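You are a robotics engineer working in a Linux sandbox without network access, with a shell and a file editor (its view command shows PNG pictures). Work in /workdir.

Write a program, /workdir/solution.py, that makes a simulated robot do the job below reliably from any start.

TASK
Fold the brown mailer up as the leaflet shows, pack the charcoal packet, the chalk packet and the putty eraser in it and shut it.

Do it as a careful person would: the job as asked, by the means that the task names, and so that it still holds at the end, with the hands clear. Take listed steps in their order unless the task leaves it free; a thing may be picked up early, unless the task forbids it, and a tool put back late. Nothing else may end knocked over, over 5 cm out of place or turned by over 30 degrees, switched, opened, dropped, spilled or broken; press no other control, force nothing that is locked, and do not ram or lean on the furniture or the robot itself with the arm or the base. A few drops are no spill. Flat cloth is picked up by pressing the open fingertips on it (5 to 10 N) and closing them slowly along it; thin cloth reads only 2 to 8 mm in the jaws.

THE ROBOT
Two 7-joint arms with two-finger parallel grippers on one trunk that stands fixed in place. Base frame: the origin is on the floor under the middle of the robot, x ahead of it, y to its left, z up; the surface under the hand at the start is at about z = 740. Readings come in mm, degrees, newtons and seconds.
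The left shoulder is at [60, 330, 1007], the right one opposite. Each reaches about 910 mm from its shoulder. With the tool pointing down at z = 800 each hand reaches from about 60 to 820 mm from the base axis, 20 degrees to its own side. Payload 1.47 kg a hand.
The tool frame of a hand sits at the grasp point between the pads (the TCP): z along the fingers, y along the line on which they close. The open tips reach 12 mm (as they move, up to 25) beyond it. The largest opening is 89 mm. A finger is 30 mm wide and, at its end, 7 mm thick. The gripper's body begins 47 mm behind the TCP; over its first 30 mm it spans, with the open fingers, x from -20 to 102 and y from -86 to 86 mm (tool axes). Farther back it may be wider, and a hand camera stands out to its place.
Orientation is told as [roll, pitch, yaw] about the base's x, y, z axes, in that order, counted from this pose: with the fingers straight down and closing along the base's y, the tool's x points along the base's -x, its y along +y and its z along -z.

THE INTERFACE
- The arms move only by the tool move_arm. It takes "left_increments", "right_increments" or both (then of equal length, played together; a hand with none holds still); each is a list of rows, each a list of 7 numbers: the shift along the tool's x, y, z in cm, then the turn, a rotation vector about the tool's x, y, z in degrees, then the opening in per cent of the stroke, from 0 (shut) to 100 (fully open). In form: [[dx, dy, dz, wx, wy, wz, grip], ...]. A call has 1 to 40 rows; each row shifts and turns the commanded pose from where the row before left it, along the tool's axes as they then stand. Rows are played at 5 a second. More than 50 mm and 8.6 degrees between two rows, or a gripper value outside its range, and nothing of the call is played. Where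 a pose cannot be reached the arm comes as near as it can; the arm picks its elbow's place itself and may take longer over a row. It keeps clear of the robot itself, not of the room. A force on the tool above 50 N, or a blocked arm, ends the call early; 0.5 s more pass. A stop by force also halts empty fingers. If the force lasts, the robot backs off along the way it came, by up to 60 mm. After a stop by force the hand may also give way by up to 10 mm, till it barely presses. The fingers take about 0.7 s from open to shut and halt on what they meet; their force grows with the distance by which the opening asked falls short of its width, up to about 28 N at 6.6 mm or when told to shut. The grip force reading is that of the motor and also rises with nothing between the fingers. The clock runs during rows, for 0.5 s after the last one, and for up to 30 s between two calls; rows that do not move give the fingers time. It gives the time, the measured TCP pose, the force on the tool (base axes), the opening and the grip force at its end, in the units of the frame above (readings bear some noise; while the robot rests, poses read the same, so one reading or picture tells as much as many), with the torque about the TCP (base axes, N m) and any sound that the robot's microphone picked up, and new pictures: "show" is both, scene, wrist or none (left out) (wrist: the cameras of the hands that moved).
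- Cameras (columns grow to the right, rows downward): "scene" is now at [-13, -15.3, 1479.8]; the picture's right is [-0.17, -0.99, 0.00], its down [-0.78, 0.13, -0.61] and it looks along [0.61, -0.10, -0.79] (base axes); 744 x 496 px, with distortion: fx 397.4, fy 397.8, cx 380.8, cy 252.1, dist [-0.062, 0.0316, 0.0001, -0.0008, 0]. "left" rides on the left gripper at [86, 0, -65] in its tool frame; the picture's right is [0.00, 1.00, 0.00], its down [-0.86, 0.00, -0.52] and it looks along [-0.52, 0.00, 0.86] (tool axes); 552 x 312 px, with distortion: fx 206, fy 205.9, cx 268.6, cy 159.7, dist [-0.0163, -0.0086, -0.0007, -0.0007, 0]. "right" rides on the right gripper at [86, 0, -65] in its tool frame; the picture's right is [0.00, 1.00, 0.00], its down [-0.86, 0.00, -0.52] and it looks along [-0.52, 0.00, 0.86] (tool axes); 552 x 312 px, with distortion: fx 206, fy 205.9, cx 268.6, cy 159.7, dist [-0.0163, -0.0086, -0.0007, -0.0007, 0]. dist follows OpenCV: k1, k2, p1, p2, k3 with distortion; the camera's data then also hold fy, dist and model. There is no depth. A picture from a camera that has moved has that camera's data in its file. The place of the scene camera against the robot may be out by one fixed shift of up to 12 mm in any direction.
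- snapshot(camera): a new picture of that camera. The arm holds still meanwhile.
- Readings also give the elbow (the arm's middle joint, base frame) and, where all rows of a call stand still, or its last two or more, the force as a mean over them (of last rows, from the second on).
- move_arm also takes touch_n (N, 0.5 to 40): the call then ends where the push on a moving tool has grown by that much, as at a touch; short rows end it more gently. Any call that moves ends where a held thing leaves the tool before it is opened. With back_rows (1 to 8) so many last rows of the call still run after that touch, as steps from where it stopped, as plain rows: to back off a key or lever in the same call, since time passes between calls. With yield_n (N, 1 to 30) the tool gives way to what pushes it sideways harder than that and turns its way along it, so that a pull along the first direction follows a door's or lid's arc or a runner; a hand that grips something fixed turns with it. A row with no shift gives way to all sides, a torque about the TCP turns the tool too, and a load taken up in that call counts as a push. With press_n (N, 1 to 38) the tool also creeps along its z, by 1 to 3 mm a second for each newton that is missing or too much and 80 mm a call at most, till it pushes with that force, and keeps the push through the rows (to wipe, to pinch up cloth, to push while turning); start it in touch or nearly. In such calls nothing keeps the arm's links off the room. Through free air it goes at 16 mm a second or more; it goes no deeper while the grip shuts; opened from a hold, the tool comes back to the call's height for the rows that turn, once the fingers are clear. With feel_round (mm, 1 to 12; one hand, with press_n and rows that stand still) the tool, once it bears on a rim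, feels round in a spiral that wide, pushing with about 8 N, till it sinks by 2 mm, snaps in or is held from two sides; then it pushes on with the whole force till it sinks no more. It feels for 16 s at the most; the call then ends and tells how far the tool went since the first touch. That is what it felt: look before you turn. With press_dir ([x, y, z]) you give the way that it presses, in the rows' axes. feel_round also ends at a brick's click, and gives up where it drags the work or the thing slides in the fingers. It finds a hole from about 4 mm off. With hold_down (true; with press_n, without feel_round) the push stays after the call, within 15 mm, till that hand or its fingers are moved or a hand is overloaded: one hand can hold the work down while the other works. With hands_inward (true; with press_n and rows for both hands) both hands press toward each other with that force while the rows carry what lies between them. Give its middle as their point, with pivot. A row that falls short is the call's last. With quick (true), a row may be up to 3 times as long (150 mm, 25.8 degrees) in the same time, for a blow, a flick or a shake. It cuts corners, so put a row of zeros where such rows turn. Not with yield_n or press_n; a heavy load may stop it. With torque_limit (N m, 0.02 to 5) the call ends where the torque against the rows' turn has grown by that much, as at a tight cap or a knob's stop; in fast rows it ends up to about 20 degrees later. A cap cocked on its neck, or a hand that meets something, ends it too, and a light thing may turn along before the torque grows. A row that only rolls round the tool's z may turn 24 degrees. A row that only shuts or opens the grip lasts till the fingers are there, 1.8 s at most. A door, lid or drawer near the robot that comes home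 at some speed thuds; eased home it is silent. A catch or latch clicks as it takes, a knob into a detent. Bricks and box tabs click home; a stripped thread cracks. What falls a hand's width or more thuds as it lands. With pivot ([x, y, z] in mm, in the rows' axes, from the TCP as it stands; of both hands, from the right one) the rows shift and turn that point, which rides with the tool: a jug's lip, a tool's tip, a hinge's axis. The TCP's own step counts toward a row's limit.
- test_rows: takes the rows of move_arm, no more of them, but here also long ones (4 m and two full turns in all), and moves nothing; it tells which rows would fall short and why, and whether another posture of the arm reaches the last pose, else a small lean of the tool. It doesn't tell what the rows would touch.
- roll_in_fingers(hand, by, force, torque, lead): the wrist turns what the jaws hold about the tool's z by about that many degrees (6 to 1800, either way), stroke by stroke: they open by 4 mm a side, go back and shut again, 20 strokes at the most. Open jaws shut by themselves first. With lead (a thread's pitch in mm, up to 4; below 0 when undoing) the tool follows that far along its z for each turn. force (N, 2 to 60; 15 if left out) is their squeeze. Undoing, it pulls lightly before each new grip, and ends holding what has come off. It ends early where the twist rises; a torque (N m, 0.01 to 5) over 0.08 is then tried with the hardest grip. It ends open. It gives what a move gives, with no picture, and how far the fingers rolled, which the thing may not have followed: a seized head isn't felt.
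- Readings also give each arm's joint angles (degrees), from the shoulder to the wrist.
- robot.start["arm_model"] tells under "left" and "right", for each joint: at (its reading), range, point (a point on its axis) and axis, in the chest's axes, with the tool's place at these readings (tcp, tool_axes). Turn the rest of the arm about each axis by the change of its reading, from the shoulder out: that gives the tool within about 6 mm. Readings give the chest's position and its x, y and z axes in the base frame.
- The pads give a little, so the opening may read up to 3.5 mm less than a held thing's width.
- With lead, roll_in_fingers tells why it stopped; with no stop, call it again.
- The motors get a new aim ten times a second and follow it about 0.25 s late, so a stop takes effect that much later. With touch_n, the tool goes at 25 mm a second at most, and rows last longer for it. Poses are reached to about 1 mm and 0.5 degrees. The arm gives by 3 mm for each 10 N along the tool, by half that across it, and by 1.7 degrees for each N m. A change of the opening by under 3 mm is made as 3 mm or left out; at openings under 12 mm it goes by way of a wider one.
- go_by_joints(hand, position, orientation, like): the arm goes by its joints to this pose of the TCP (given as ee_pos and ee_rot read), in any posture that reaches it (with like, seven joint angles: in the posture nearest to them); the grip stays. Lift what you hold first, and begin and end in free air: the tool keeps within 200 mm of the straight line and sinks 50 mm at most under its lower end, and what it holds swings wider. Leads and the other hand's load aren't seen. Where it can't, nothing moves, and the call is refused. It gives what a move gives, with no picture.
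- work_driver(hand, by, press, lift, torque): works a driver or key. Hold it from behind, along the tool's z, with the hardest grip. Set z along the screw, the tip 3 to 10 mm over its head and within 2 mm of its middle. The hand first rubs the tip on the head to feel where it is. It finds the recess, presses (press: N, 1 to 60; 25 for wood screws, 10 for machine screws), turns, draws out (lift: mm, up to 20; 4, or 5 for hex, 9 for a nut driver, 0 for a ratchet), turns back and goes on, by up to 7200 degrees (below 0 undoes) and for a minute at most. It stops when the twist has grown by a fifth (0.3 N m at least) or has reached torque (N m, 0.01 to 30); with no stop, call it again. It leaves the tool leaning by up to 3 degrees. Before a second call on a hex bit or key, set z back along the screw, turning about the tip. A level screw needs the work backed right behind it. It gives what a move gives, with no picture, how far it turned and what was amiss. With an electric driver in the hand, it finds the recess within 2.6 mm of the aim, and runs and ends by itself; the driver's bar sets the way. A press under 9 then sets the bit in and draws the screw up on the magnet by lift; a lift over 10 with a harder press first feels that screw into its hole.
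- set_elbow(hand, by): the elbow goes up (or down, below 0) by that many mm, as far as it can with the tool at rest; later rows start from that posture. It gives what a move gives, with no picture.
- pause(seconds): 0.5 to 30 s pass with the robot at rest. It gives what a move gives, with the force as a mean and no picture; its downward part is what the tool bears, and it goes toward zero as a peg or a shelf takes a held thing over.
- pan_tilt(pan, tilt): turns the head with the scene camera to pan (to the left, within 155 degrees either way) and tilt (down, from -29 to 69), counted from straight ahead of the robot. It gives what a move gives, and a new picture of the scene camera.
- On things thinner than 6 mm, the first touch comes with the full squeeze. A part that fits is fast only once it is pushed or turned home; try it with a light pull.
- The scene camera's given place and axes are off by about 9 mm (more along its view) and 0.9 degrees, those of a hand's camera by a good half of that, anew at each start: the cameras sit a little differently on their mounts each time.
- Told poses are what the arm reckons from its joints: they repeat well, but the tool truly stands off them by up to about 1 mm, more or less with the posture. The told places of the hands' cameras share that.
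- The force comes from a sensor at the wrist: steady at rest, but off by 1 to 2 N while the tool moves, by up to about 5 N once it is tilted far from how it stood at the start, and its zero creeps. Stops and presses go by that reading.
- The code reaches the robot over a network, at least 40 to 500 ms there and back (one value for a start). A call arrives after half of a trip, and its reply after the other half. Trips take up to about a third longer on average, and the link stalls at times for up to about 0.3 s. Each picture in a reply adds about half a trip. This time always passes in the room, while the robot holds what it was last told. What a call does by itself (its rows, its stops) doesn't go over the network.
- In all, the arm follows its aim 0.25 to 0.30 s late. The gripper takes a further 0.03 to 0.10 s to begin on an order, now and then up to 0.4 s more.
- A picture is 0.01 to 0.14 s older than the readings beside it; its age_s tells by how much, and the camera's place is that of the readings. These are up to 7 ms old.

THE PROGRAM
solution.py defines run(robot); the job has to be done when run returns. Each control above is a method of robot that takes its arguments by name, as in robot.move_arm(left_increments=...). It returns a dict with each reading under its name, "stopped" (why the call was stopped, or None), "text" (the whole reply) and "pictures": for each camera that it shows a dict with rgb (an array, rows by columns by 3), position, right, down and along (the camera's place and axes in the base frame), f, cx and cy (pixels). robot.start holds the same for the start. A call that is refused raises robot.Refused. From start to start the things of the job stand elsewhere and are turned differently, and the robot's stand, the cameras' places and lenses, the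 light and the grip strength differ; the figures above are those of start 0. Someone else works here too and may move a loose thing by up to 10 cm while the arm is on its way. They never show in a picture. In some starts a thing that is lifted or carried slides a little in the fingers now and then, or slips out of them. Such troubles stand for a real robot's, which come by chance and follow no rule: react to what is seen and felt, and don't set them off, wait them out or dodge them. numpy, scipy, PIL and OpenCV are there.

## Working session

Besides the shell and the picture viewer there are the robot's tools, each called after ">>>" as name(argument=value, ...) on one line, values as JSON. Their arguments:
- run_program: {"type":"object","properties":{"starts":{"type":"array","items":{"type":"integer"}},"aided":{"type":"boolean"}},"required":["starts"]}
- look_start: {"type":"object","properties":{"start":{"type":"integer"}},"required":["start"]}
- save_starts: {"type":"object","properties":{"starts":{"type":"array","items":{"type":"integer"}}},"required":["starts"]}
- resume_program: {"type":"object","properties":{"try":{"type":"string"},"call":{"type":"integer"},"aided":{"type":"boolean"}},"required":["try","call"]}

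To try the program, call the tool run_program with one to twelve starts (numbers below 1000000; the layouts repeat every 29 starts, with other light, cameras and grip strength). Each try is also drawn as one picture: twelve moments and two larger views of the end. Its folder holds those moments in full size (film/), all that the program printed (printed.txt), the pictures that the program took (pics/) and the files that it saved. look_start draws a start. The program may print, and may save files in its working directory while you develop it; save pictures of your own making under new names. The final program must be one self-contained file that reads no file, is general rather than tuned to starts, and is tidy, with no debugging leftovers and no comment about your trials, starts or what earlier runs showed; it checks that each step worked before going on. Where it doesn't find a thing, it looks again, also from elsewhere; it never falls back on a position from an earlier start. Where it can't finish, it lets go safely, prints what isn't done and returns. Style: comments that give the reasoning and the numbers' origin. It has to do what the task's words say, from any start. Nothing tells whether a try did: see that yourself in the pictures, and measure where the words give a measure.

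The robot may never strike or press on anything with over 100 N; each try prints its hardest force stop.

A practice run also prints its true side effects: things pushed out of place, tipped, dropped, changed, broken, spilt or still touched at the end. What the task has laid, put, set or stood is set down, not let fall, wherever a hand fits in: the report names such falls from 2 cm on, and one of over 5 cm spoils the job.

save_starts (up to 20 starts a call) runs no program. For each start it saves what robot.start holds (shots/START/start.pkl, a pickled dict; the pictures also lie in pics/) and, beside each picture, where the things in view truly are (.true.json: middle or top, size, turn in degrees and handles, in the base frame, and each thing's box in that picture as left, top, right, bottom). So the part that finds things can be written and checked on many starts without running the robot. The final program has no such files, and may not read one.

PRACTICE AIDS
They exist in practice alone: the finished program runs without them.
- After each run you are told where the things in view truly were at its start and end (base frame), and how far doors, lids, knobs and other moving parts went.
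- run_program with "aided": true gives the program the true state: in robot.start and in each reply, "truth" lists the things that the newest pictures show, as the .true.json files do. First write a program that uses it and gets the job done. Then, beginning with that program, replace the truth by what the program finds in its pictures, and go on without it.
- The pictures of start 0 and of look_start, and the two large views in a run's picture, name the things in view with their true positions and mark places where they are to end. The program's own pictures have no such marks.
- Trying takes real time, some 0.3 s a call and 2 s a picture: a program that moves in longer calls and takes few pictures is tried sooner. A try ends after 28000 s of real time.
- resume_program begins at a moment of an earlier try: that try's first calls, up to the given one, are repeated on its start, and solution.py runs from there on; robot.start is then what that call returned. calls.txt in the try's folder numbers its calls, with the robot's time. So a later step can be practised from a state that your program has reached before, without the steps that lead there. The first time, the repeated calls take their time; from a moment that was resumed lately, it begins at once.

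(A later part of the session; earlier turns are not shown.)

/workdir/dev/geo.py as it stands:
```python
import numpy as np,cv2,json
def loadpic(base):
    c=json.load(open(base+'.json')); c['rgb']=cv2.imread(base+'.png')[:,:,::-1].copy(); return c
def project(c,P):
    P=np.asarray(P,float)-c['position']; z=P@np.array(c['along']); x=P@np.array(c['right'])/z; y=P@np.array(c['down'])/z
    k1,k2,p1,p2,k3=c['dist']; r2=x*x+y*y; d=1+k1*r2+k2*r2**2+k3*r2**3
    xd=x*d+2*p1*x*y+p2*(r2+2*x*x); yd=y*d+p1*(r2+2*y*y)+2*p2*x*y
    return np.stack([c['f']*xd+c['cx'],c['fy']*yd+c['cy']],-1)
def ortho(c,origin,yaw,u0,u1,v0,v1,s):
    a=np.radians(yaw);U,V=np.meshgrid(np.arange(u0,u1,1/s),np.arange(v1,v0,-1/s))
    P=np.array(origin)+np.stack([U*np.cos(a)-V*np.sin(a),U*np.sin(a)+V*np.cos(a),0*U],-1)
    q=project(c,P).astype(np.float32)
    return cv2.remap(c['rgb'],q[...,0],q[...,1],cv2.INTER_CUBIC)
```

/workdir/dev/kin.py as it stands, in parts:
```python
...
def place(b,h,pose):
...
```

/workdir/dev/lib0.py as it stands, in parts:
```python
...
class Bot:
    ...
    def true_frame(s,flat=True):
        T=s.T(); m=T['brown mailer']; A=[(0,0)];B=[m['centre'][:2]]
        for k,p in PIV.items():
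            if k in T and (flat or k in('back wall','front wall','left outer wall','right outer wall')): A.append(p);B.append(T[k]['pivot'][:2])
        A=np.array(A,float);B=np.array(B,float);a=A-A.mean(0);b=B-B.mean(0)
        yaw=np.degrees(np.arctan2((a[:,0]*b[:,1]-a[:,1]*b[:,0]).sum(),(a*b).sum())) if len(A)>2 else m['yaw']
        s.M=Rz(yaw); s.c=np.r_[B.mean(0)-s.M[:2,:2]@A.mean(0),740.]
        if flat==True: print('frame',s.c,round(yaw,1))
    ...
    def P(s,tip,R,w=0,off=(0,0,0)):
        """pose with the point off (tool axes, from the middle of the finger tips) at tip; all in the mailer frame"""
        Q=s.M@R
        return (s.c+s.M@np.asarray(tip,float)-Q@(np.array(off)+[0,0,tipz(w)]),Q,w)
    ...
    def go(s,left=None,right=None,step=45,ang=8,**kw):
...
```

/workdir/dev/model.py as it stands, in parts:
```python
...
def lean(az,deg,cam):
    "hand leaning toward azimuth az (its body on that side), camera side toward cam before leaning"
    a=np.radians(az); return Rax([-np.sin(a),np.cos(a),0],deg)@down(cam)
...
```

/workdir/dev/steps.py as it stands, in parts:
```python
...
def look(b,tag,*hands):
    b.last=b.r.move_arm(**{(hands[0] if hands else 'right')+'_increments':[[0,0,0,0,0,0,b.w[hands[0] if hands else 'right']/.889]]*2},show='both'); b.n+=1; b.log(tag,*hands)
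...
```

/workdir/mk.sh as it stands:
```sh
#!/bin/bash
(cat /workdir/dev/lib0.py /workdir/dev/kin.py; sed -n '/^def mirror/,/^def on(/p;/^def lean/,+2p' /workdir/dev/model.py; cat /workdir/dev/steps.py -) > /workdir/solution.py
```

View /workdir/runs/042_start27/film.png

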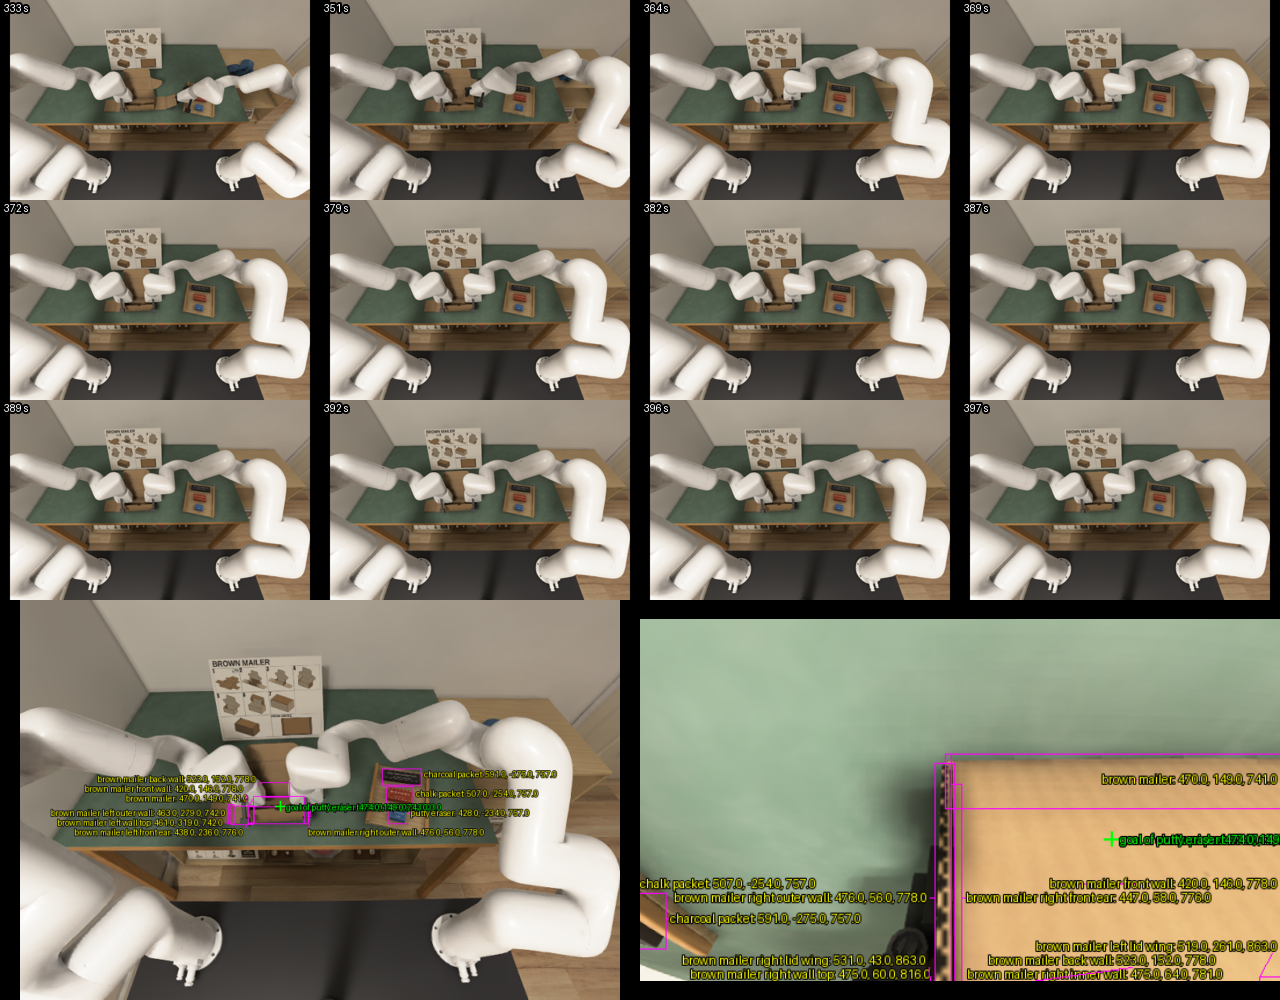

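```bash
cd /workdir && sed -n '/^def run/,$p' runs/042_start27/solution.py; cat runs/042_start27/printed.txt; sed -n '/^def run/,$p' runs/043_start27/solution.py; cat runs/043_start27/printed.txt; sed -n '/^def run/,$p' runs/038_start27/solution.py; cat runs/038_start27/printed.txt; ls runs/042_start27/pics runs/038_start27/pics
```

```text
def run(robot):
    b=Bot(robot); b.w=dict(left=0,right=33); look(b,'start','right','left'); b.true_frame(False)
    b.go(right=[SP(b,1,*x) for x in ((160,54,0,96),(168,57,0,95),(174,58,0,95))],step=3)
    h='right'; R=Rx(15)@down(-90); P=lambda w,o:b.P([90,2,w],R,o)
    b.go(right=P(21,10.2),step=2); look(b,f'{b.last["right_grip_width"]} {b.last["right_grip_force"]}',h)
    for w in (16,12,8,5,2):
        b.go(right=P(w,10.2),step=2); look(b,f'{b.last["right_grip_width"]} {b.last["right_grip_force"]}',h)
        if b.F(h)[2]>28: break
    p,Q=b.cmd['left']
    for d in (4,6,8,10,12):
        b.go(left=(p-[0,0,d],Q,0),step=2); look(b,'down','left','right')
[1] start r:[476.8  69.8 777.4] F[ 0.  -0.6  3.3] l:[468.8 237.7 753. ] F[-0.1  1.7  4.5] F=87 LO=0 RO=90 LBe=91 RBe=90 LFe=91 RFe=90 RT=11 RI=137 [470. 148. 741.]
[4] 11.5 3.4 r:[90.2  1.6 21.2] F[0.1 0.7 4. ] B=82 F=87 LO=0 RO=90 LBe=91 RBe=90 LFe=91 RFe=90 RT=57 RI=120 [ 0.3 -0.4  1. ]
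[6] 10.8 2.6 r:[90.2  1.7 17.7] F[ 3.3 -1.7  8.7] B=82 F=87 LO=0 RO=90 LBe=91 RBe=90 LFe=91 RFe=90 RT=58 RI=120 [ 0.3 -0.4  1. ]
[8] 11.3 2.7 r:[89.8  1.5 16.7] F[ 5.4 -2.8 13.7] B=82 F=87 LO=0 RO=90 LBe=91 RBe=90 LFe=91 RFe=90 RT=64 RI=114 [ 0.3 -0.4  1. ]
   resume 2 stopped in row 2 (right hand): the held thing left the tool;
[11] 11.3 3.4 r:[88.9  2.2 15.7] F[ 7.2 -4.6 17.2] B=83 F=87 LO=0 RO=90 LBe=91 RBe=90 LFe=91 RFe=90 RT=70 RI=108 [-0.7 -0.3  2. ]
[13] 11.5 4.7 r:[88.7  2.3 15.6] F[ 8.9 -4.4 22.2] B=83 F=87 LO=0 RO=90 LBe=91 RBe=90 LFe=91 RFe=90 RT=70 RI=108 [-0.7 -0.3  2. ]
OFF right 13.7 0.4
[15] 12.0 5.6 r:[88.3  2.7 15.4] F[11.1 -5.7 27.9] B=83 F=87 LO=0 RO=90 LBe=91 RBe=90 LFe=91 RFe=90 RT=70 RI=108 [-0.7 -0.3  2. ]
[17] down l:[-88.8   1.8  12.3] F[-4.8 -4.8 11.9] r:[88.3  2.7 15.4] F[10.6 -5.  27.2] B=83 F=87 LO=0 RO=90 LBe=92 LFe=92 RFe=90 RT=70 RI=108 [-0.7 -0.3  1. ]
[19] down l:[-88.6   1.9  11.4] F[-5.2 -6.4 15.3] r:[88.3  2.7 15.4] F[10.3 -4.9 26.9] B=84 F=88 LO=0 RO=90 LBe=93 LFe=93 RFe=90 RT=70 RI=108 [-0.7 -0.3  1. ]
[21] down l:[-89.3   1.8   9.1] F[-4.5 -5.6 13.4] r:[88.2  2.8 15.3] F[10.3 -4.8 27. ] B=87 F=91 LO=0 RO=90 LBe=92 LFe=91 RFe=90 RT=70 RI=108 [-0.7 -0.3  1. ]
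[23] down l:[-89.1   1.8   8.9] F[-5.6 -6.4 20.2] r:[88.2  2.9 15.3] F[ 9.9 -4.4 26.6] B=87 F=91 LO=0 RO=90 LBe=92 LFe=92 RFe=90 RT=70 RI=108 [-0.7 -0.3  1. ]
[25] down l:[-88.9   2.    7.7] F[-6.2 -8.9 22.8] r:[88.2  2.9 15.3] F[ 9.8 -4.3 26.4] B=88 F=91 LO=0 RO=90 LBe=92 LFe=92 RFe=90 RT=70 RI=108 [-0.7 -0.3  1. ]
def run(robot):
    b=Bot(robot); b.w=dict(left=0,right=10.2); look(b,'start','right','left'); b.true_frame(False)
    h='right'; R=Rx(15)@down(-90); P=lambda v,w,o:b.P([90,v,w],R,o)
    b.go(right=[P(2,24,17),P(-28,24,17),P(-28,24,10)],step=4); look(b,f'{b.last["right_grip_width"]} {b.last["right_grip_force"]}',h)
    b.go(left=(*b.cmd['left'],24)); away(b,'left',[(0,0,90),(-40,0,160)])
    L=Rx(8)@Ry(-58)@down(-90); Q=lambda t:b.P(t,L,0,(0,5,0))
    place(b,'left',Q([-20,20,150])); b.go(left=[Q([70,20,110]),Q([88,20,84])],step=20); look(b,'over','left','right')
    for w in (78,74,70,66,62,58,54,50):
        b.go(left=Q([88,20,w]),step=2); look(b,'','left'); 
        if b.F('left')[2]>32: break
    b.go(right=P(-28,24,0)); look(b,f'{b.last["right_grip_width"]}','left','right')
    b.go(left=Q([88,20,100]),step=6); b.go(right=P(-28,24,30)); look(b,'open','right')
[1] start r:[476.3  58.3 760.1] F[-0.1 -1.1  3.8] l:[468.2 237.1 752.8] F[-0.2  1.9  5.5] B=82 F=87 LO=0 RO=90 LBe=91 LFe=91 RFe=90 RT=58 RI=120 [470. 148. 741.]
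[3] 12.9 5.5 r:[ 90.2 -28.1  22.1] F[1.6 0.6 0.3] B=82 F=87 LO=0 RO=90 LBe=90 LFe=90 RFe=90 RT=56 RI=121 [ 1.8 -3.1  2. ]
   > stopped (right hand): the held thing left the tool; the commanded pose is now the measured one
[9] over l:[92.7 18.4 88.2] F[ 0.1 -0.1  0.4] r:[ 89.8 -27.6  22.4] F[ 0.1 -0.3  0.5] B=82 F=87 RO=90 Lid=-8 LBe=80 LFe=80 RFe=90 RT=59 RI=119 [-0.3 -5.   3. ]
[11]  l:[91.6 19.1 84.2] F[-2.1 -0.9  5.1] B=82 F=87 RO=90 Lid=-8 LBe=80 LFe=80 RFe=90 RT=59 RI=119 [-0.3 -5.   4. ]
[13]  l:[91.9 18.5 82.7] F[-3.2 -2.2 11.2] B=81 F=87 RO=90 Lid=-8 LBe=80 LFe=80 RFe=90 RT=64 RI=114 [-0.2 -4.   4. ]
[15]  l:[90.8 19.6 78. ] F[-4.4  0.  10.2] B=80 F=86 RO=90 Lid=-8 LBe=80 LFe=80 RFe=90 RT=68 RI=112 [1.1 1.9 5. ]
[17]  l:[89.2 20.1 70.8] F[-4.6  0.6  3.5] B=80 F=85 RO=90 Lid=-8 LBe=80 LFe=80 RFe=90 RT=68 RI=112 [2.2 3.9 5. ]
[19]  l:[89.3 20.1 66.6] F[-4.6  0.2  3.7] B=80 F=85 RO=90 Lid=-8 LBe=80 LFe=80 RFe=90 RT=67 RI=113 [2.2 3.9 5. ]
[21]  l:[89.3 19.9 63.2] F[-4.3  1.3  3.4] B=80 F=85 RO=90 Lid=-8 LBe=80 LFe=80 RFe=90 RT=67 RI=113 [2.3 4.9 5. ]
[23]  l:[89. 20. 59.] F[-4.3  1.2  3.2] B=80 F=85 RO=90 Lid=-8 LBe=80 RBe=90 RFe=90 RT=67 RI=113 [2.3 4.9 5. ]
[25]  l:[88.9 20.  54.8] F[-4.7  1.4  3.5] B=80 F=85 RO=90 Lid=-8 LBe=80 LFe=80 RFe=90 RT=66 RI=114 [2.3 4.9 5. ]
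[27] 9.7 l:[87.5 20.4 54.4] F[-7.1 -0.   3.3] r:[ 93.1 -26.1  22. ] F[ 7.3 -0.8  0.9] B=80 F=85 RO=90 Lid=-8 LBe=80 RBe=90 LFe=80 RFe=90 RT=66 RI=114 [ 2.9 -1.2  2. ]
[30] open r:[ 89.9 -27.7  22.5] F[-0.2 -0.2  0.8] B=80 F=80 RO=89 Lid=-7 RBe=89 LFe=80 RFe=89 RT=52 RI=109 [ 7.7 -5.4  1. ]
def run(robot):
    b=Bot(robot); b.w=dict(left=0,right=0); look(b,'start','right','left'); b.true_frame(False)
    side_roll(b,1)
    p,Q=b.cmd['left']
    for d in (4,8,11):
        b.go(left=(p-[0,0,d],Q,0),step=2); look(b,'down','left')
    for x in ((160,54,0,96),(168,57,0,95),(174,58,0,95),(180,58,0,95),(184,58,0,92)):
        b.go(right=SP(b,1,*x),step=3); look(b,f'{x[0]} w={b.last["right_grip_width"]}','right')
[1] start r:[475.   70.5 858.6] F[-0.2 -0.8  0.7] l:[469.2 237.5 753.8] F[0.7 1.3 5.5] F=86 LO=0 RO=85 LBe=90 RBe=88 LFe=91 RFe=89 RT=7 RI=35 [470. 148. 741.]
[3] 50 r:[ 53.8   2.2 110.9] F[ 1.  -0.   1.1] LO=0 RO=90 Lid=1 LBe=90 RBe=90 LFe=91 RFe=90 RT=11 RI=46 [ 0.1 -0.4  1. ]
[5] open r:[84.4  6.9 94. ] F[ 1.  -0.7  0.8] F=86 LO=0 RO=90 LBe=90 RBe=90 LFe=90 RFe=90 RT=11 RI=46 [ 0.1 -0.4  1. ]
[7] 70 w=70.8 r:[76.9  6.1 79.7] F[ 1.2 -0.1  1.4] F=86 LO=0 RO=90 LBe=90 RBe=90 LFe=90 RFe=90 RT=14 RI=62 [ 0.1 -0.4  1. ]
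[9] 90 w=61.2 r:[72.8  5.3 68.3] F[ 0.6 -0.7  1.7] F=86 LO=0 RO=90 LBe=90 RBe=90 LFe=90 RFe=90 RT=13 RI=83 [ 0.1 -0.4  1. ]
[11] 110 w=51.3 r:[71.7  4.1 58. ] F[ 0.2 -0.2  1.6] F=86 LO=0 RO=90 LBe=90 RBe=90 LFe=90 RFe=90 RT=11 RI=102 [ 0.1 -0.4  1. ]
[13] 130 w=43.7 r:[74.   2.6 47. ] F[ 0.8 -0.3  0.5] F=87 LO=0 RO=90 LBe=90 RBe=89 LFe=90 RFe=89 RT=10 RI=122 [ 0.1 -0.4  2. ]
[15] 150 w=32.9 r:[78.4  2.8 37.3] F[ 0.6 -0.1  3.4] F=87 LO=0 RO=90 LBe=91 RBe=90 LFe=91 RFe=90 RT=11 RI=137 [ 0.1 -0.4  1. ]
[17] down l:[-89.    2.4  12.7] F[-3.6 -4.7 16.1] B=82 F=87 LO=0 RO=90 LBe=92 LFe=92 RFe=90 RT=11 RI=137 [ 0.1 -0.4  1. ]
[19] down l:[-89.3   2.4   8.7] F[-3.2 -2.8 15.6] B=87 F=91 LO=0 RO=90 LBe=91 LFe=91 RFe=90 RT=10 RI=140 [ 0.1 -0.4  1. ]
[21] down l:[-88.9   2.4   8.2] F[-4.  -5.4 22.7] B=88 F=91 LO=0 RO=90 LBe=91 LFe=91 RFe=90 RT=10 RI=140 [ 0.1 -0.4  1. ]
[23] 160 w=29.2 r:[80.9  1.4 31.9] F[ 0.9 -1.4  7.1] B=88 F=91 LO=0 RO=90 LBe=91 LFe=91 RFe=90 RT=19 RI=137 [ 0.1 -0.4  1. ]
[25] 168 w=21.6 r:[84.8  1.4 28.3] F[ 2.8 -1.2  9.5] B=88 F=91 LO=0 RO=90 LBe=91 LFe=91 RFe=90 RT=37 RI=130 [0.1 0.6 1. ]
[27] 174 w=16.3 r:[87.4  1.7 25.9] F[ 2.9 -1.4  9.6] B=88 F=91 LO=0 RO=90 LBe=91 LFe=91 RFe=90 RT=48 RI=125 [0.1 0.6 1. ]
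[29] 180 w=9.9 r:[90.3  1.9 23.6] F[ 1.8 -0.5  6.8] B=88 F=91 LO=0 RO=90 LBe=91 LFe=91 RFe=90 RT=59 RI=121 [0.1 0.6 1. ]
[31] 184 w=9.2 r:[90.5  1.9 23.4] F[0.  0.2 5.1] B=88 F=91 LO=0 RO=90 LBe=91 LFe=91 RFe=90 RT=60 RI=119 [0.1 0.6 1. ]
runs/038_start27/pics:
153_right.json
153_right.png
153_scene.json
153_scene.png
154_right.json
154_right.png
154_scene.json
154_scene.png
156_right.json
156_right.png
156_scene.json
156_scene.png
158_right.json
158_right.png
158_scene.json
158_scene.png
160_right.json
160_right.png
160_scene.json
160_scene.png
162_right.json
162_right.png
162_scene.json
162_scene.png
164_right.json
164_right.png
164_scene.json
164_scene.png
166_right.json
166_right.png
166_scene.json
166_scene.png
168_right.json
168_right.png
168_scene.json
168_scene.png
170_left.json
170_left.png
170_scene.json
170_scene.png
172_left.json
172_left.png
172_scene.json
172_scene.png
174_left.json
174_left.png
174_scene.json
174_scene.png
176_right.json
176_right.png
176_scene.json
176_scene.png
178_right.json
178_right.png
178_scene.json
178_scene.png
180_right.json
180_right.png
180_scene.json
180_scene.png
182_right.json
182_right.png
182_scene.json
182_scene.png
184_right.json
184_right.png
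184_scene.json
184_scene.png

runs/042_start27/pics:
170_right.json
170_right.png
170_scene.json
170_scene.png
171_right.json
171_right.png
171_scene.json
171_scene.png
174_right.json
174_right.png
174_scene.json
174_scene.png
176_right.json
176_right.png
176_scene.json
176_scene.png
178_right.json
178_right.png
178_scene.json
178_scene.png
181_right.json
181_right.png
181_scene.json
181_scene.png
183_right.json
183_right.png
183_scene.json
183_scene.png
185_right.json
185_right.png
185_scene.json
185_scene.png
187_left.json
187_left.png
187_scene.json
187_scene.png
189_left.json
189_left.png
189_scene.json
189_scene.png
191_left.json
191_left.png
191_scene.json
191_scene.png
193_left.json
193_left.png
193_scene.json
193_scene.png
195_left.json
195_left.png
195_scene.json
195_scene.png
```

```bash
cd /workdir && for r in 039 040 041; do sed -n '/^def run/,$p' runs/${r}_start27/solution.py; cat runs/${r}_start27/printed.txt | cut -c1-170; done; grep -il "sound\|click\|thud" runs/*/printed.txt runs/*/calls.txt; tail -3 runs/042_start27/calls.txt
```

```text
def run(robot):
    b=Bot(robot); b.w=dict(left=0,right=0); look(b,'start','right','left'); b.true_frame(False)
    h='right'; R=Rx(15)@down(-90); P=lambda w,o:b.P([90,2,w],R,o)
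    b.go(right=P(23,15),step=2); look(b,f'{b.last["right_grip_width"]}',h)
    for w in (19,16,13,10,7,4,1):
        b.go(right=P(w,15),step=2); look(b,f'{b.last["right_grip_width"]}',h)
        if b.F(h)[2]>25: break
    b.go(right=P(w,0),step=2); look(b,f'{b.last["right_grip_width"]}',h)
    b.go(right=P(w+3,30),step=2); look(b,f'{b.last["right_grip_width"]}',h)
    b.go(right=P(w+20,30),step=4); look(b,f'{b.last["right_grip_width"]}',h)
[1] start r:[476.4  57.6 763.4] F[0.2 0.1 5.3] l:[469.2 237.  747.9] F[-4.4  3.5 21.3] F=91 LO=0 RO=90 LBe=91 RBe=90 LFe=91 RFe=90 RT=60 RI=119 [471. 148. 741.]
[3] 14.7 r:[90.6  1.1 19.2] F[-0.8  0.1  0.4] F=91 LO=0 RO=90 LBe=91 RBe=90 LFe=91 RFe=90 RT=56 RI=120 [0.1 0.4 1. ]
[5] 14.7 r:[90.   1.6 17.3] F[-1.6  0.2  3.4] F=91 LO=0 RO=90 LBe=91 RBe=90 LFe=91 RFe=90 RT=55 RI=121 [0.1 0.4 1. ]
[7] 14.7 r:[89.7  1.5 17. ] F[ 0.2 -1.1  8.7] F=91 LO=0 RO=90 LBe=91 RBe=90 LFe=91 RFe=90 RT=56 RI=120 [0.1 0.4 1. ]
[9] 14.7 r:[89.2  1.5 16.6] F[ 2.2 -1.5 12.1] F=91 LO=0 RO=90 LBe=91 RBe=90 LFe=91 RFe=90 RT=58 RI=118 [0.1 0.4 1. ]
[11] 14.7 r:[88.7  1.5 15.7] F[ 2.2 -1.6 15.2] B=88 F=91 LO=0 RO=90 LBe=91 RBe=90 LFe=91 RFe=90 RT=65 RI=110 [0.1 0.4 1. ]
[13] 14.7 r:[88.3  1.5 15.3] F[ 4.7 -2.9 19.6] B=89 F=91 LO=0 RO=90 LBe=91 RBe=90 LFe=91 RFe=90 RT=67 RI=108 [0.1 0.4 1. ]
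[15] 14.7 r:[88.1  1.6 15. ] F[ 5.7 -3.5 24.7] B=89 F=91 LO=0 RO=90 LBe=91 RBe=90 LFe=91 RFe=90 RT=69 RI=106 [0.1 0.4 1. ]
OFF right 14.0 1.4
[17] 15.2 r:[87.8  1.6 14.7] F[ 8.7 -5.1 30.6] B=89 F=91 LO=0 RO=90 LBe=91 RBe=90 LFe=91 RFe=90 RT=70 RI=104 [0.1 0.4 1. ]
OFF right 14.6 1.3
[19] 11.5 r:[89.5  1.4 14.8] F[ 9.6 -5.4 32.6] B=90 F=91 LO=0 RO=90 LBe=91 RBe=90 LFe=91 RFe=90 RT=70 RI=108 [0.1 0.4 1. ]
[21] 29.7 r:[87.6  1.9 14.9] F[ 7.1 -3.7 26. ] B=90 F=91 LO=0 RO=90 LBe=91 RBe=90 LFe=91 RFe=90 RT=70 RI=108 [0.1 0.4 1. ]
[23] 29.7 r:[91.1  2.1 18.8] F[-0.5  0.1  0.5] F=91 LO=0 RO=90 LBe=91 RBe=90 LFe=91 RFe=90 RT=62 RI=108 [0.1 0.4 1. ]
def run(robot):
    b=Bot(robot); b.w=dict(left=0,right=0); look(b,'start','right','left'); b.true_frame(False)
    h='right'; R=Rx(15)@down(-90); P=lambda w,o:b.P([90,2,w],R,o)
    b.go(right=P(23,16),step=2); b.go(right=P(23,10.2),step=2); look(b,f'{b.last["right_grip_width"]} {b.last["right_grip_force"]}',h)
    for w in (19,16,13,10,7,4,1):
        b.go(right=P(w,10.2),step=2); look(b,f'{b.last["right_grip_width"]} {b.last["right_grip_force"]}',h)
        if b.F(h)[2]>28: break
    b.go(right=P(w,0),step=2); look(b,f'{b.last["right_grip_width"]}',h)
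    b.go(right=P(18,0),step=2); look(b,f'{b.last["right_grip_width"]}',h)
    b.go(right=P(18,30),step=2); look(b,f'{b.last["right_grip_width"]}',h)
[1] start r:[476.4  57.6 763.4] F[0.1 0.  5.4] l:[469.2 237.  747.9] F[-4.5  3.6 21.1] B=88 F=91 LO=0 RO=90 LBe=91 LFe=91 RFe=90 RT=60 RI=119 [471. 148. 741.]
[4] 10.3 1.6 r:[90.4  1.4 19.5] F[-2.2 -0.1 -0.6] B=88 F=91 LO=0 RO=90 LBe=91 LFe=91 RFe=90 RT=58 RI=121 [0.2 0.4 2. ]
[6] 10.3 1.7 r:[90.4  2.2 17.6] F[-0.  -0.6  3.7] B=88 F=91 LO=0 RO=90 LBe=91 LFe=91 RFe=90 RT=58 RI=120 [0.2 0.4 1. ]
[8] 10.3 1.9 r:[90.3  2.2 17.2] F[ 1.9 -2.   7.6] B=88 F=91 LO=0 RO=90 LBe=91 LFe=91 RFe=90 RT=59 RI=120 [0.2 0.4 1. ]
[10] 10.3 2.1 r:[90.3  2.3 16.7] F[ 2.7 -2.9 12.8] B=89 F=91 LO=0 RO=90 LBe=91 LFe=91 RFe=90 RT=59 RI=119 [0.2 0.4 1. ]
[12] 10.8 2.3 r:[90.2  2.3 16.2] F[ 4.5 -2.9 18. ] B=89 F=91 LO=0 RO=90 LBe=91 LFe=91 RFe=90 RT=62 RI=116 [0.2 0.4 1. ]
[14] 10.8 2.6 r:[90.1  2.5 15.6] F[ 5.6 -3.4 21.3] B=89 F=91 LO=0 RO=90 LBe=91 LFe=91 RFe=90 RT=68 RI=111 [0.2 0.4 1. ]
[16] 11.3 3.2 r:[89.9  2.4 15.4] F[ 8.  -4.6 25.8] F=91 LO=0 RO=90 LBe=91 RBe=90 LFe=91 RFe=90 RT=69 RI=109 [0.2 0.4 1. ]
OFF right 14.3 0.7
[18] 11.3 4.1 r:[89.7  2.4 15.1] F[10.8 -6.2 31.8] B=90 F=91 LO=0 RO=90 RBe=90 LFe=91 RFe=90 RT=70 RI=108 [0.2 0.4 1. ]
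OFF right 14.7 0.9
[20] 10.3 r:[90.9  2.4 15. ] F[11.5 -6.9 32.5] B=90 F=91 LO=0 RO=90 RBe=90 LFe=91 RFe=90 RT=70 RI=110 [0.2 0.4 1. ]
[22] 9.2 r:[91.1  2.1 15. ] F[-1.7  1.6  2.3] F=91 LO=0 RO=90 LBe=91 RBe=90 LFe=91 RFe=90 RT=70 RI=110 [0.2 0.4 1. ]
[24] 30.4 r:[90.8  2.9 16.9] F[0.3 2.  5. ] B=90 F=91 LO=0 RO=90 LBe=91 LFe=91 RFe=90 RT=65 RI=105 [0.2 0.4 1. ]
def run(robot):
    b=Bot(robot); b.w=dict(left=0,right=10.2); look(b,'start','right','left'); b.true_frame(False)
    b.go(left=(*b.cmd['left'],20)); look(b,'left open','right','left')
    p,Q=b.cmd['left']; b.go(left=(p+[0,0,25],Q,20)); look(b,'left up','right','left')
    h='right'
    for i in range(4):
        p,Q=b.cmd[h]; d=b.M@np.array([-.5,.3,-1])*2.5; b.go(right=(p+d,Q,10.2),step=1); look(b,f'{b.last["right_grip_width"]} {b.last["right_grip_force"]}',h)
        if np.linalg.norm(b.F(h))>44: break
[1] start r:[477.4  58.5 755.1] F[ -6.  -11.5  32.1] l:[469.5 236.8 746.4] F[-0.5  2.8 13.3] B=90 F=91 LO=0 RO=90 RBe=90 LFe=91 RFe=90 RT=70 RI=108 [471. 148. 741.]
[3] left open r:[89.6  2.9 15. ] F[10.5 -5.9 31.5] l:[-88.3   1.9   5.2] F[-3.  -1.8 15.4] B=90 F=91 RO=90 RBe=90 LFe=92 RFe=90 RT=70 RI=108 [0.  0.2 1. ]
[5] left up r:[89.3  3.1 14.9] F[10.  -5.5 31.4] l:[-89.    0.7  25.7] F[-0.5  0.   0.1] F=91 RO=90 LBe=81 RBe=90 LFe=81 RFe=90 RT=70 RI=108 [0.  0.2 1. ]
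[7] 11.3 4.6 r:[88.4  3.2 15.1] F[12.9 -6.5 36.1] F=91 RO=90 LBe=81 RBe=90 LFe=81 RFe=90 RT=70 RI=108 [-1.   0.2  1. ]
[9] 11.5 4.3 r:[86.6  4.  14.4] F[14.7 -7.1 41.2] F=91 RO=90 LBe=84 RBe=90 LFe=84 RFe=90 RT=70 RI=108 [-3.   0.3  1. ]
154 394.0 s move_arm
155 395.2 s move_arm
156 396.3 s move_arm
```

```bash
cd /workdir && python3 -c "
import json
t=json.load(open('shots/27/pics/000_scene.true.json'))['things']
for x in t:
    if any(k in x['name'] for k in ('right inner','right wall top','right outer')) or x['name']=='brown mailer': print(x)
"; ls runs/03[0-6]_start27/pics | head -80
```

```text
{'name': 'brown mailer', 'centre': [489.0, 147.0, 741.0], 'size': [186.0, 103.0, 3.0], 'yaw': -90.0, 'tilt': 0, 'foot_top_z': [740.0, 743.0], 'box': [289, 237, 361, 269]}
{'name': 'brown mailer right outer wall', 'centre': [488.0, 17.0, 741.0], 'moves': 'turns', 'axis': [-1.0, 0.0, 0.0], 'pivot': [489.0, 54.0, 741.0], 'now': -0.0, 'shut_open': [90.0, 0.0], 'box': [360, 237, 388, 269]}
runs/030_start27/pics:
113_left.json
113_left.png
113_scene.json
113_scene.png
114_left.json
114_left.png
115_left.json
115_left.png
116_left.json
116_left.png
117_left.json
117_left.png
118_left.json
118_left.png
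119_left.json
119_left.png
120_left.json
120_left.png
121_left.json
121_left.png
122_left.json
122_left.png

runs/031_start27/pics:
113_left.json
113_left.png
113_scene.json
113_scene.png
115_left.json
115_left.png
115_scene.json
115_scene.png
117_left.json
117_left.png
117_scene.json
117_scene.png
119_left.json
119_left.png
119_scene.json
119_scene.png
121_left.json
121_left.png
121_scene.json
121_scene.png
123_left.json
123_left.png
123_scene.json
123_scene.png
125_left.json
125_left.png
125_scene.json
125_scene.png
127_left.json
127_left.png
127_scene.json
127_scene.png

runs/032_start27/pics:
130_left.json
130_left.png
130_scene.json
130_scene.png
131_left.json
131_left.png
131_scene.json
131_scene.png
133_left.json
133_left.png
133_scene.json
133_scene.png
137_left.json
137_left.png
137_scene.json
137_scene.png
139_left.json
139_left.png
139_scene.json
139_scene.png
141_left.json
```

```bash
cd /workdir && cat > dev/t.py <<'E'
import sys,glob,json; sys.path.insert(0,'dev')
from geo import *
best=[]
for f in glob.glob('runs/0*_start27/pics/*_[lr]*.json'):
    if 'true' in f: continue
    c=json.load(open(f))
    if 'position' not in c: continue
    p=np.array(c['position'])
    if p[2]<850: best.append((p[2],f,p.round()))
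best.sort(key=lambda x:x[0])
for b in best[:40]: print(b)
E
python3 dev/t.py
```

```text
(np.float64(773.6), 'runs/034_start27/pics/129_right.json', array([413., -20., 774.]))
(np.float64(778.8), 'runs/017_start27/pics/050_right.json', array([202., 100., 779.]))
(np.float64(780.3), 'runs/028_start27/pics/099_left.json', array([408., 306., 780.]))
(np.float64(780.6), 'runs/025_start27/pics/060_right.json', array([ 480., -146.,  781.]))
(np.float64(780.8), 'runs/036_start27/pics/123_right.json', array([427., -24., 781.]))
(np.float64(781.4), 'runs/026_start27/pics/089_left.json', array([353., 289., 781.]))
(np.float64(781.5), 'runs/027_start27/pics/090_left.json', array([409., 310., 782.]))
(np.float64(783.6), 'runs/035_start27/pics/137_right.json', array([ 409., -114.,  784.]))
(np.float64(783.6), 'runs/035_start27/pics/138_right.json', array([ 409., -114.,  784.]))
(np.float64(783.7), 'runs/034_start27/pics/132_right.json', array([ 409., -114.,  784.]))
(np.float64(785.1), 'runs/017_start27/pics/054_right.json', array([208., 100., 785.]))
(np.float64(786.3), 'runs/009_start27/pics/025_right.json', array([260., 127., 786.]))
(np.float64(789.3), 'runs/009_start27/pics/041_right.json', array([262., 127., 789.]))
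(np.float64(789.4), 'runs/009_start27/pics/046_right.json', array([262., 127., 789.]))
(np.float64(790.0), 'runs/009_start27/pics/037_right.json', array([262., 127., 790.]))
(np.float64(791.0), 'runs/009_start27/pics/033_right.json', array([263., 127., 791.]))
(np.float64(791.1), 'runs/028_start27/pics/103_left.json', array([396., 400., 791.]))
(np.float64(791.2), 'runs/034_start27/pics/105_left.json', array([396., 400., 791.]))
(np.float64(791.2), 'runs/034_start27/pics/106_left.json', array([397., 400., 791.]))
(np.float64(791.3), 'runs/029_start27/pics/105_left.json', array([397., 400., 791.]))
(np.float64(791.3), 'runs/029_start27/pics/104_left.json', array([396., 400., 791.]))
(np.float64(791.9), 'runs/009_start27/pics/029_right.json', array([263., 127., 792.]))
(np.float64(791.9), 'runs/026_start27/pics/093_left.json', array([327., 376., 792.]))
(np.float64(792.2), 'runs/018_start27/pics/062_right.json', array([212., 103., 792.]))
(np.float64(792.4), 'runs/027_start27/pics/094_left.json', array([395., 398., 792.]))
(np.float64(792.4), 'runs/018_start27/pics/066_right.json', array([212., 102., 792.]))
(np.float64(792.6), 'runs/009_start27/pics/023_right.json', array([263., 127., 793.]))
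(np.float64(792.6), 'runs/018_start27/pics/072_right.json', array([212., 103., 793.]))
(np.float64(793.0), 'runs/018_start27/pics/095_right.json', array([212., 103., 793.]))
(np.float64(793.0), 'runs/018_start27/pics/092_right.json', array([212., 103., 793.]))
(np.float64(793.3), 'runs/018_start27/pics/080_right.json', array([212., 103., 793.]))
(np.float64(796.1), 'runs/017_start27/pics/061_right.json', array([215., 101., 796.]))
(np.float64(797.6), 'runs/036_start27/pics/145_right.json', array([ 384., -138.,  798.]))
(np.float64(797.7), 'runs/037_start27/pics/151_right.json', array([ 384., -138.,  798.]))
(np.float64(797.7), 'runs/037_start27/pics/150_right.json', array([ 384., -138.,  798.]))
(np.float64(801.1), 'runs/009_start27/pics/027_right.json', array([269., 127., 801.]))
(np.float64(802.3), 'runs/017_start27/pics/069_right.json', array([235.,  99., 802.]))
(np.float64(802.4), 'runs/014_start27/pics/030_right.json', array([601., -84., 802.]))
(np.float64(802.6), 'runs/014_start27/pics/026_right.json', array([601., -85., 803.]))
(np.float64(803.2), 'runs/014_start27/pics/035_right.json', array([600., -85., 803.]))
```

```bash
cd /workdir && ./mk.sh <<'E'
def run(robot):
    b=Bot(robot); b.true_frame()
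    R=lean(-90,20,-90)
    place(b,'right',b.P([87,85,100],R,88.9))
    b.go(right=b.P([87,85,12],R,88.9),step=20); look(b,'a','right')
    print(b.last['text']); print([k for k in b.last]); print(b.last['pictures']['right']['position'])
    for t in b.last['truth']:
        if 'right' in t['name']: print(t)
    b.go(right=b.P([87,85,100],R,88.9),step=20)
    R=lean(180,20,180)
    b.go(right=[b.P([150,0,100],R,88.9),b.P([170,0,12],R,88.9)],step=20); look(b,'a','right')
    R=lean(0,20,0)
    b.go(right=[b.P([150,0,100],lean(-90,0,-90),88.9),b.P([100,0,100],R,88.9),b.P([165,0,12],R,88.9)],step=20); look(b,'a','right')
E
```

```text
(no output)
```

>>> run_program(starts=[27], aided=true)

```text
start 27: the program ran to its end; ended at 21 s after 8 calls; force stops 0; side effects: none; picture: runs/044_start27/film.png
truly, at the start (base frame, mm): brown mailer middle [489.0, 147.0, 741.0], turned -90.0 degrees; charcoal packet middle [591.0, -275.0, 757.0], turned -101.0 degrees; brown mailer inside top [493.0, 147.0, 743.0], turned -90.0 degrees; chalk packet middle [507.0, -254.0, 757.0], turned -104.0 degrees; putty eraser middle [428.0, -234.0, 757.0], turned -107.0 degrees; brown mailer back wall middle [577.0, 147.0, 741.0], turned to -0.0 degrees (shut 90.0, open 0.0); brown mailer left back ear middle [575.0, 260.0, 741.0], turned to 0.0 degrees (shut 90.0, open 0.0); brown mailer left outer wall middle [489.0, 277.0, 741.0], turned to -0.0 degrees (shut 90.0, open 0.0); brown mailer lid middle [663.0, 147.0, 741.0], turned to -0.0 degrees (shut 90.0, open 0.0); brown mailer left lid wing middle [662.0, 256.0, 741.0], turned to 0.0 degrees (shut 90.0, open 0.0); brown mailer left wall top middle [489.0, 317.0, 741.0], turned to 0.0 degrees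 (shut 90.0, open 0.0); brown mailer front wall middle [401.0, 147.0, 741.0], turned to -0.0 degrees (shut 90.0, open 0.0); brown mailer right back ear middle [575.0, 35.0, 741.0], turned to 0.0 degrees (shut 90.0, open 0.0); brown mailer left front ear middle [402.0, 260.0, 741.0], turned to -0.0 degrees (shut 90.0, open 0.0); brown mailer right outer wall middle [488.0, 17.0, 741.0], turned to -0.0 degrees (shut 90.0, open 0.0); brown mailer left inner wall middle [489.0, 356.0, 741.0], turned to 0.0 degrees (shut 90.0, open 0.0)
truly, at the end (base frame, mm): brown mailer middle [489.0, 147.0, 741.0], turned -90.0 degrees; charcoal packet middle [591.0, -275.0, 757.0], turned -101.0 degrees; brown mailer inside top [493.0, 147.0, 743.0], turned -90.0 degrees; chalk packet middle [507.0, -254.0, 757.0], turned -104.0 degrees; putty eraser middle [428.0, -234.0, 757.0], turned -107.0 degrees; brown mailer right outer wall middle [488.0, 17.0, 741.0], turned to -0.0 degrees (shut 90.0, open 0.0); brown mailer right wall top middle [488.0, -23.0, 741.0], turned to 0.0 degrees (shut 90.0, open 0.0); brown mailer right back ear middle [575.0, 35.0, 741.0], turned to 0.0 degrees (shut 90.0, open 0.0); brown mailer right front ear middle [402.0, 35.0, 741.0], turned to -0.0 degrees (shut 90.0, open 0.0); brown mailer right inner wall middle [488.0, -61.0, 741.0], turned to 0.0 degrees (shut 90.0, open 0.0); brown mailer back wall middle [577.0, 147.0, 741.0], turned to -0.0 degrees (shut 90.0, open 0.0); brown mailer front wall middle [401.0, 147.0, 741.0], turned to -0.0 degrees (shut 90.0, open 0.0); brown mailer right lid wing middle [662.0, 38.0, 741.0], turned to 0.0 degrees (shut 90.0, open 0.0); brown mailer lid middle [663.0, 147.0, 741.0], turned to -0.0 degrees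 (shut 90.0, open 0.0); brown mailer left back ear middle [575.0, 260.0, 741.0], turned to 0.0 degrees (shut 90.0, open 0.0); brown mailer left outer wall middle [489.0, 277.0, 741.0], turned to -0.0 degrees (shut 90.0, open 0.0)
truly, parts that move: brown mailer back wall turns from 90 (shut) to 0 (open) degrees: -0 at the start, -0 to -0 on the way, -0 at the end; brown mailer left back ear turns from 90 (shut) to 0 (open) degrees: 0 at the start, 0 to 0 on the way, 0 at the end; brown mailer left outer wall turns from 90 (shut) to 0 (open) degrees: -0 at the start, -0 to -0 on the way, -0 at the end; brown mailer lid turns from 90 (shut) to 0 (open) degrees: -0 at the start, -0 to -0 on the way, -0 at the end; brown mailer left lid wing turns from 90 (shut) to 0 (open) degrees: 0 at the start, 0 to 0 on the way, 0 at the end; brown mailer left wall top turns from 90 (shut) to 0 (open) degrees: 0 at the start, 0 to 0 on the way, 0 at the end; brown mailer front wall turns from 90 (shut) to 0 (open) degrees: -0 at the start, -0 to -0 on the way, -0 at the end; brown mailer right back ear turns from 90 (shut) to 0 (open) degrees: 0 at the start, 0 to 0 on the way, 0 at the end
1]
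right_contact_force: [-0.2, -0.3, 0.5]
right_mean force: [-0.18, -0.29, 0.45]
right_ft_torque: [0.03, -0.02, 0.01]
right_grip_width: 88.8
right_grip_force: 0.0
right_joint angles: [-4.2, 61.0, 59.4, 95.0, -82.3, 57.6, -93.6]
right_elbow: [332.0, -305.1, 1125.8]
right joints allow a turn about the tool's z of: [270.0, -80.0]
chest position: [0.2, -0.1, 1006.9]
chest axes: [[1.0, 0.0, 0.0], [0.0, 1.0, 0.0], [0.0, 0.0, 1.0]]
head pan, tilt: [-0.7, 55.3]
['stopped', 'text', 'time', 'left_ee_pos', 'left_ee_rot', 'left_contact_force', 'left_mean force', 'left_ft_torque', 'left_grip_width', 'left_grip_force', 'left_joint angles', 'left_elbow', 'right_ee_pos', 'right_ee_rot', 'right_contact_force', 'right_mean force', 'right_ft_torque', 'right_grip_width', 'right_grip_force', 'right_joint angles', 'right_elbow', "right joints allow a turn about the tool's z of", 'chest position', 'chest axes', 'head pan, tilt', 'truth', 'pictures']
[466.5  59.9 794.7]
{'name': 'brown mailer right back ear', 'centre': [575.0, 35.0, 741.0], 'handles': [[571.0, 18.0, 741.0]], 'moves': 'turns', 'axis': [-1.0, 0.0, 0.0], 'pivot': [577.0, 57.0, 741.0], 'now': 0.0, 'shut_open': [90.0, 0.0]}
{'name': 'brown mailer right outer wall', 'centre': [488.0, 17.0, 741.0], 'moves': 'turns', 'axis': [-1.0, 0.0, 0.0], 'pivot': [489.0, 54.0, 741.0], 'now': -0.0, 'shut_open': [90.0, 0.0]}
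{'name': 'brown mailer right lid wing', 'centre': [662.0, 38.0, 741.0], 'handles': [[671.0, 9.0, 741.0]], 'moves': 'turns', 'axis': [-1.0, 0.0, 0.0], 'pivot': [661.0, 65.0, 741.0], 'now': 0.0, 'shut_open': [90.0, 0.0]}
{'name': 'brown mailer right wall top', 'centre': [488.0, -23.0, 741.0], 'moves': 'turns', 'axis': [-1.0, 0.0, 0.0], 'pivot': [488.0, -19.0, 741.0], 'now': 0.0, 'shut_open': [90.0, 0.0]}
{'name': 'brown mailer right inner wall', 'centre': [488.0, -61.0, 741.0], 'handles': [[488.0, -90.0, 741.0]], 'moves': 'turns', 'axis': [-1.0, 0.0, 0.0], 'pivot': [488.0, -26.0, 741.0], 'now': 0.0, 'shut_open': [90.0, 0.0]}
{'name': 'brown mailer right front ear', 'centre': [402.0, 35.0, 741.0], 'handles': [[406.0, 18.0, 741.0]], 'moves': 'turns', 'axis': [-1.0, 0.0, 0.0], 'pivot': [400.0, 58.0, 741.0], 'now': -0.0, 'shut_open': [90.0, 0.0]}
[6] a r:[170.1  -0.1  11.6] F[-0.1  0.2  0.3]  [0.2 0.3 1. ]
   > right hand out of reach, approached as far as the arm can: row 23 (row 23: joint 7 at its end (1 is at the shoulder); short by 3.0 mm and 6.0 degrees)
[8] a r:[107.7   1.4  99.4] F[ 0.1 -0.1  0.1]  [0.2 0.3 1. ]
```

```bash
cd /workdir && ls runs/044_start27/pics && python3 -c "
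import cv2,glob,numpy as np
fs=sorted(glob.glob('runs/044_start27/pics/*right.png')); print(fs)
ims=[cv2.imread(f) for f in fs[-3:-1]]
cv2.imwrite('/tmp/a.png',np.vstack([cv2.resize(i,None,fx=1.8,fy=1.8,interpolation=cv2.INTER_CUBIC) for i in ims]))"
```

```text
000_left.json
000_left.png
000_right.json
000_right.png
000_scene.json
000_scene.png
004_right.json
004_right.png
004_scene.json
004_scene.png
008_right.json
008_right.png
008_scene.json
008_scene.png
011_right.json
011_right.png
011_scene.json
011_scene.png
['runs/044_start27/pics/000_right.png', 'runs/044_start27/pics/004_right.png', 'runs/044_start27/pics/008_right.png', 'runs/044_start27/pics/011_right.png']
```

View /tmp/a.png

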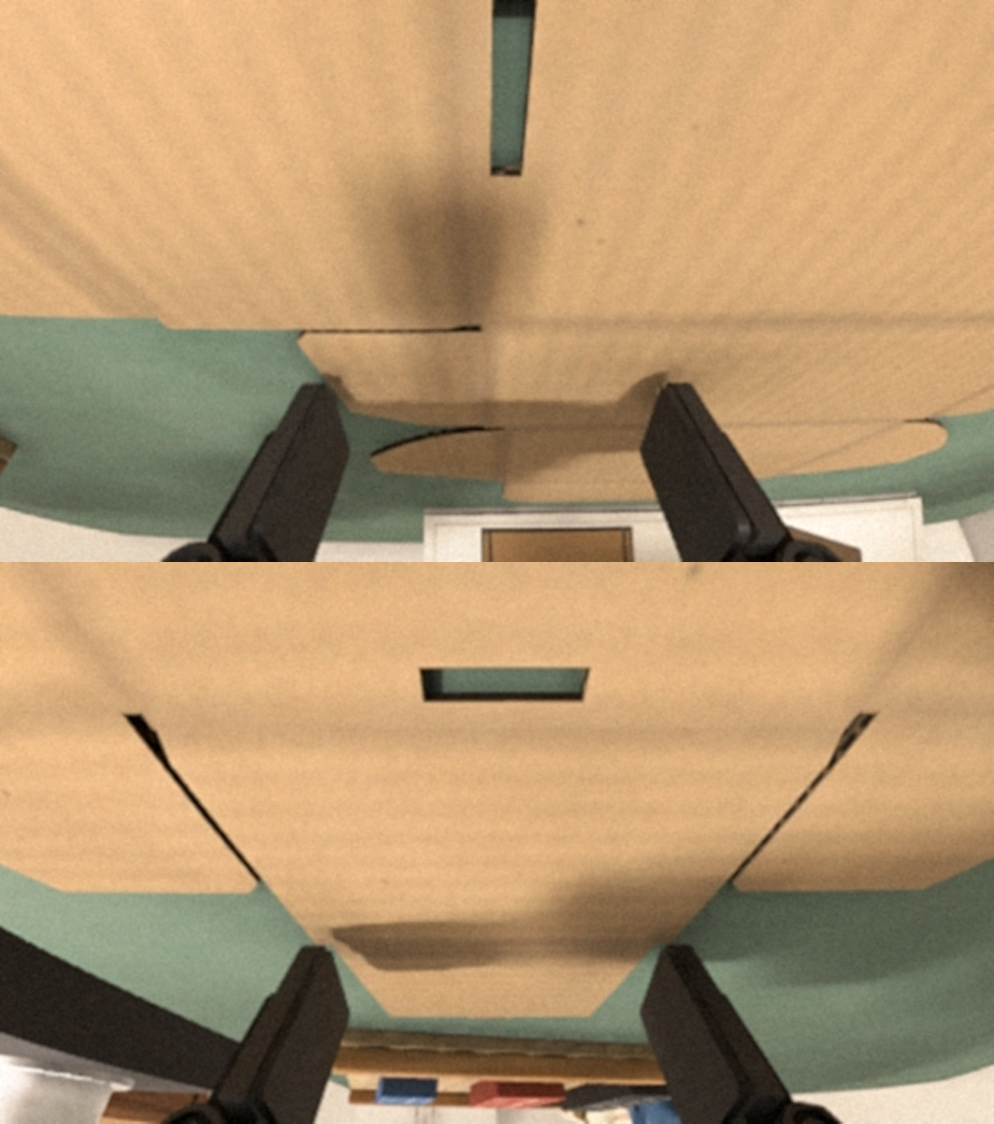

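```bash
cd /workdir && cat > dev/t.py <<'E'
import sys,glob,json; sys.path.insert(0,'dev')
from geo import *
ims=[]
for f in ('004','008'):
    c=loadpic(f'runs/044_start27/pics/{f}_right')
    im=ortho(c,(488.6,147,743),-90.1,70,115,-25,65,10)[:,:,::-1].copy()
    im=np.clip((im.astype(float)-60)*1.4,0,255).astype(np.uint8)
    for u in range(70,116,5): cv2.line(im,((u-70)*10,0),((u-70)*10,12),(0,0,255),1); cv2.putText(im,str(u),((u-70)*10,25),0,.4,(0,0,0))
    for v in range(-20,65,10): cv2.putText(im,str(v),(0,(65-v)*10),0,.4,(0,0,0))
    ims.append(im)
cv2.imwrite('/tmp/a.png',np.hstack(ims))
E
python3 dev/t.py
```

```text
(no output)
```

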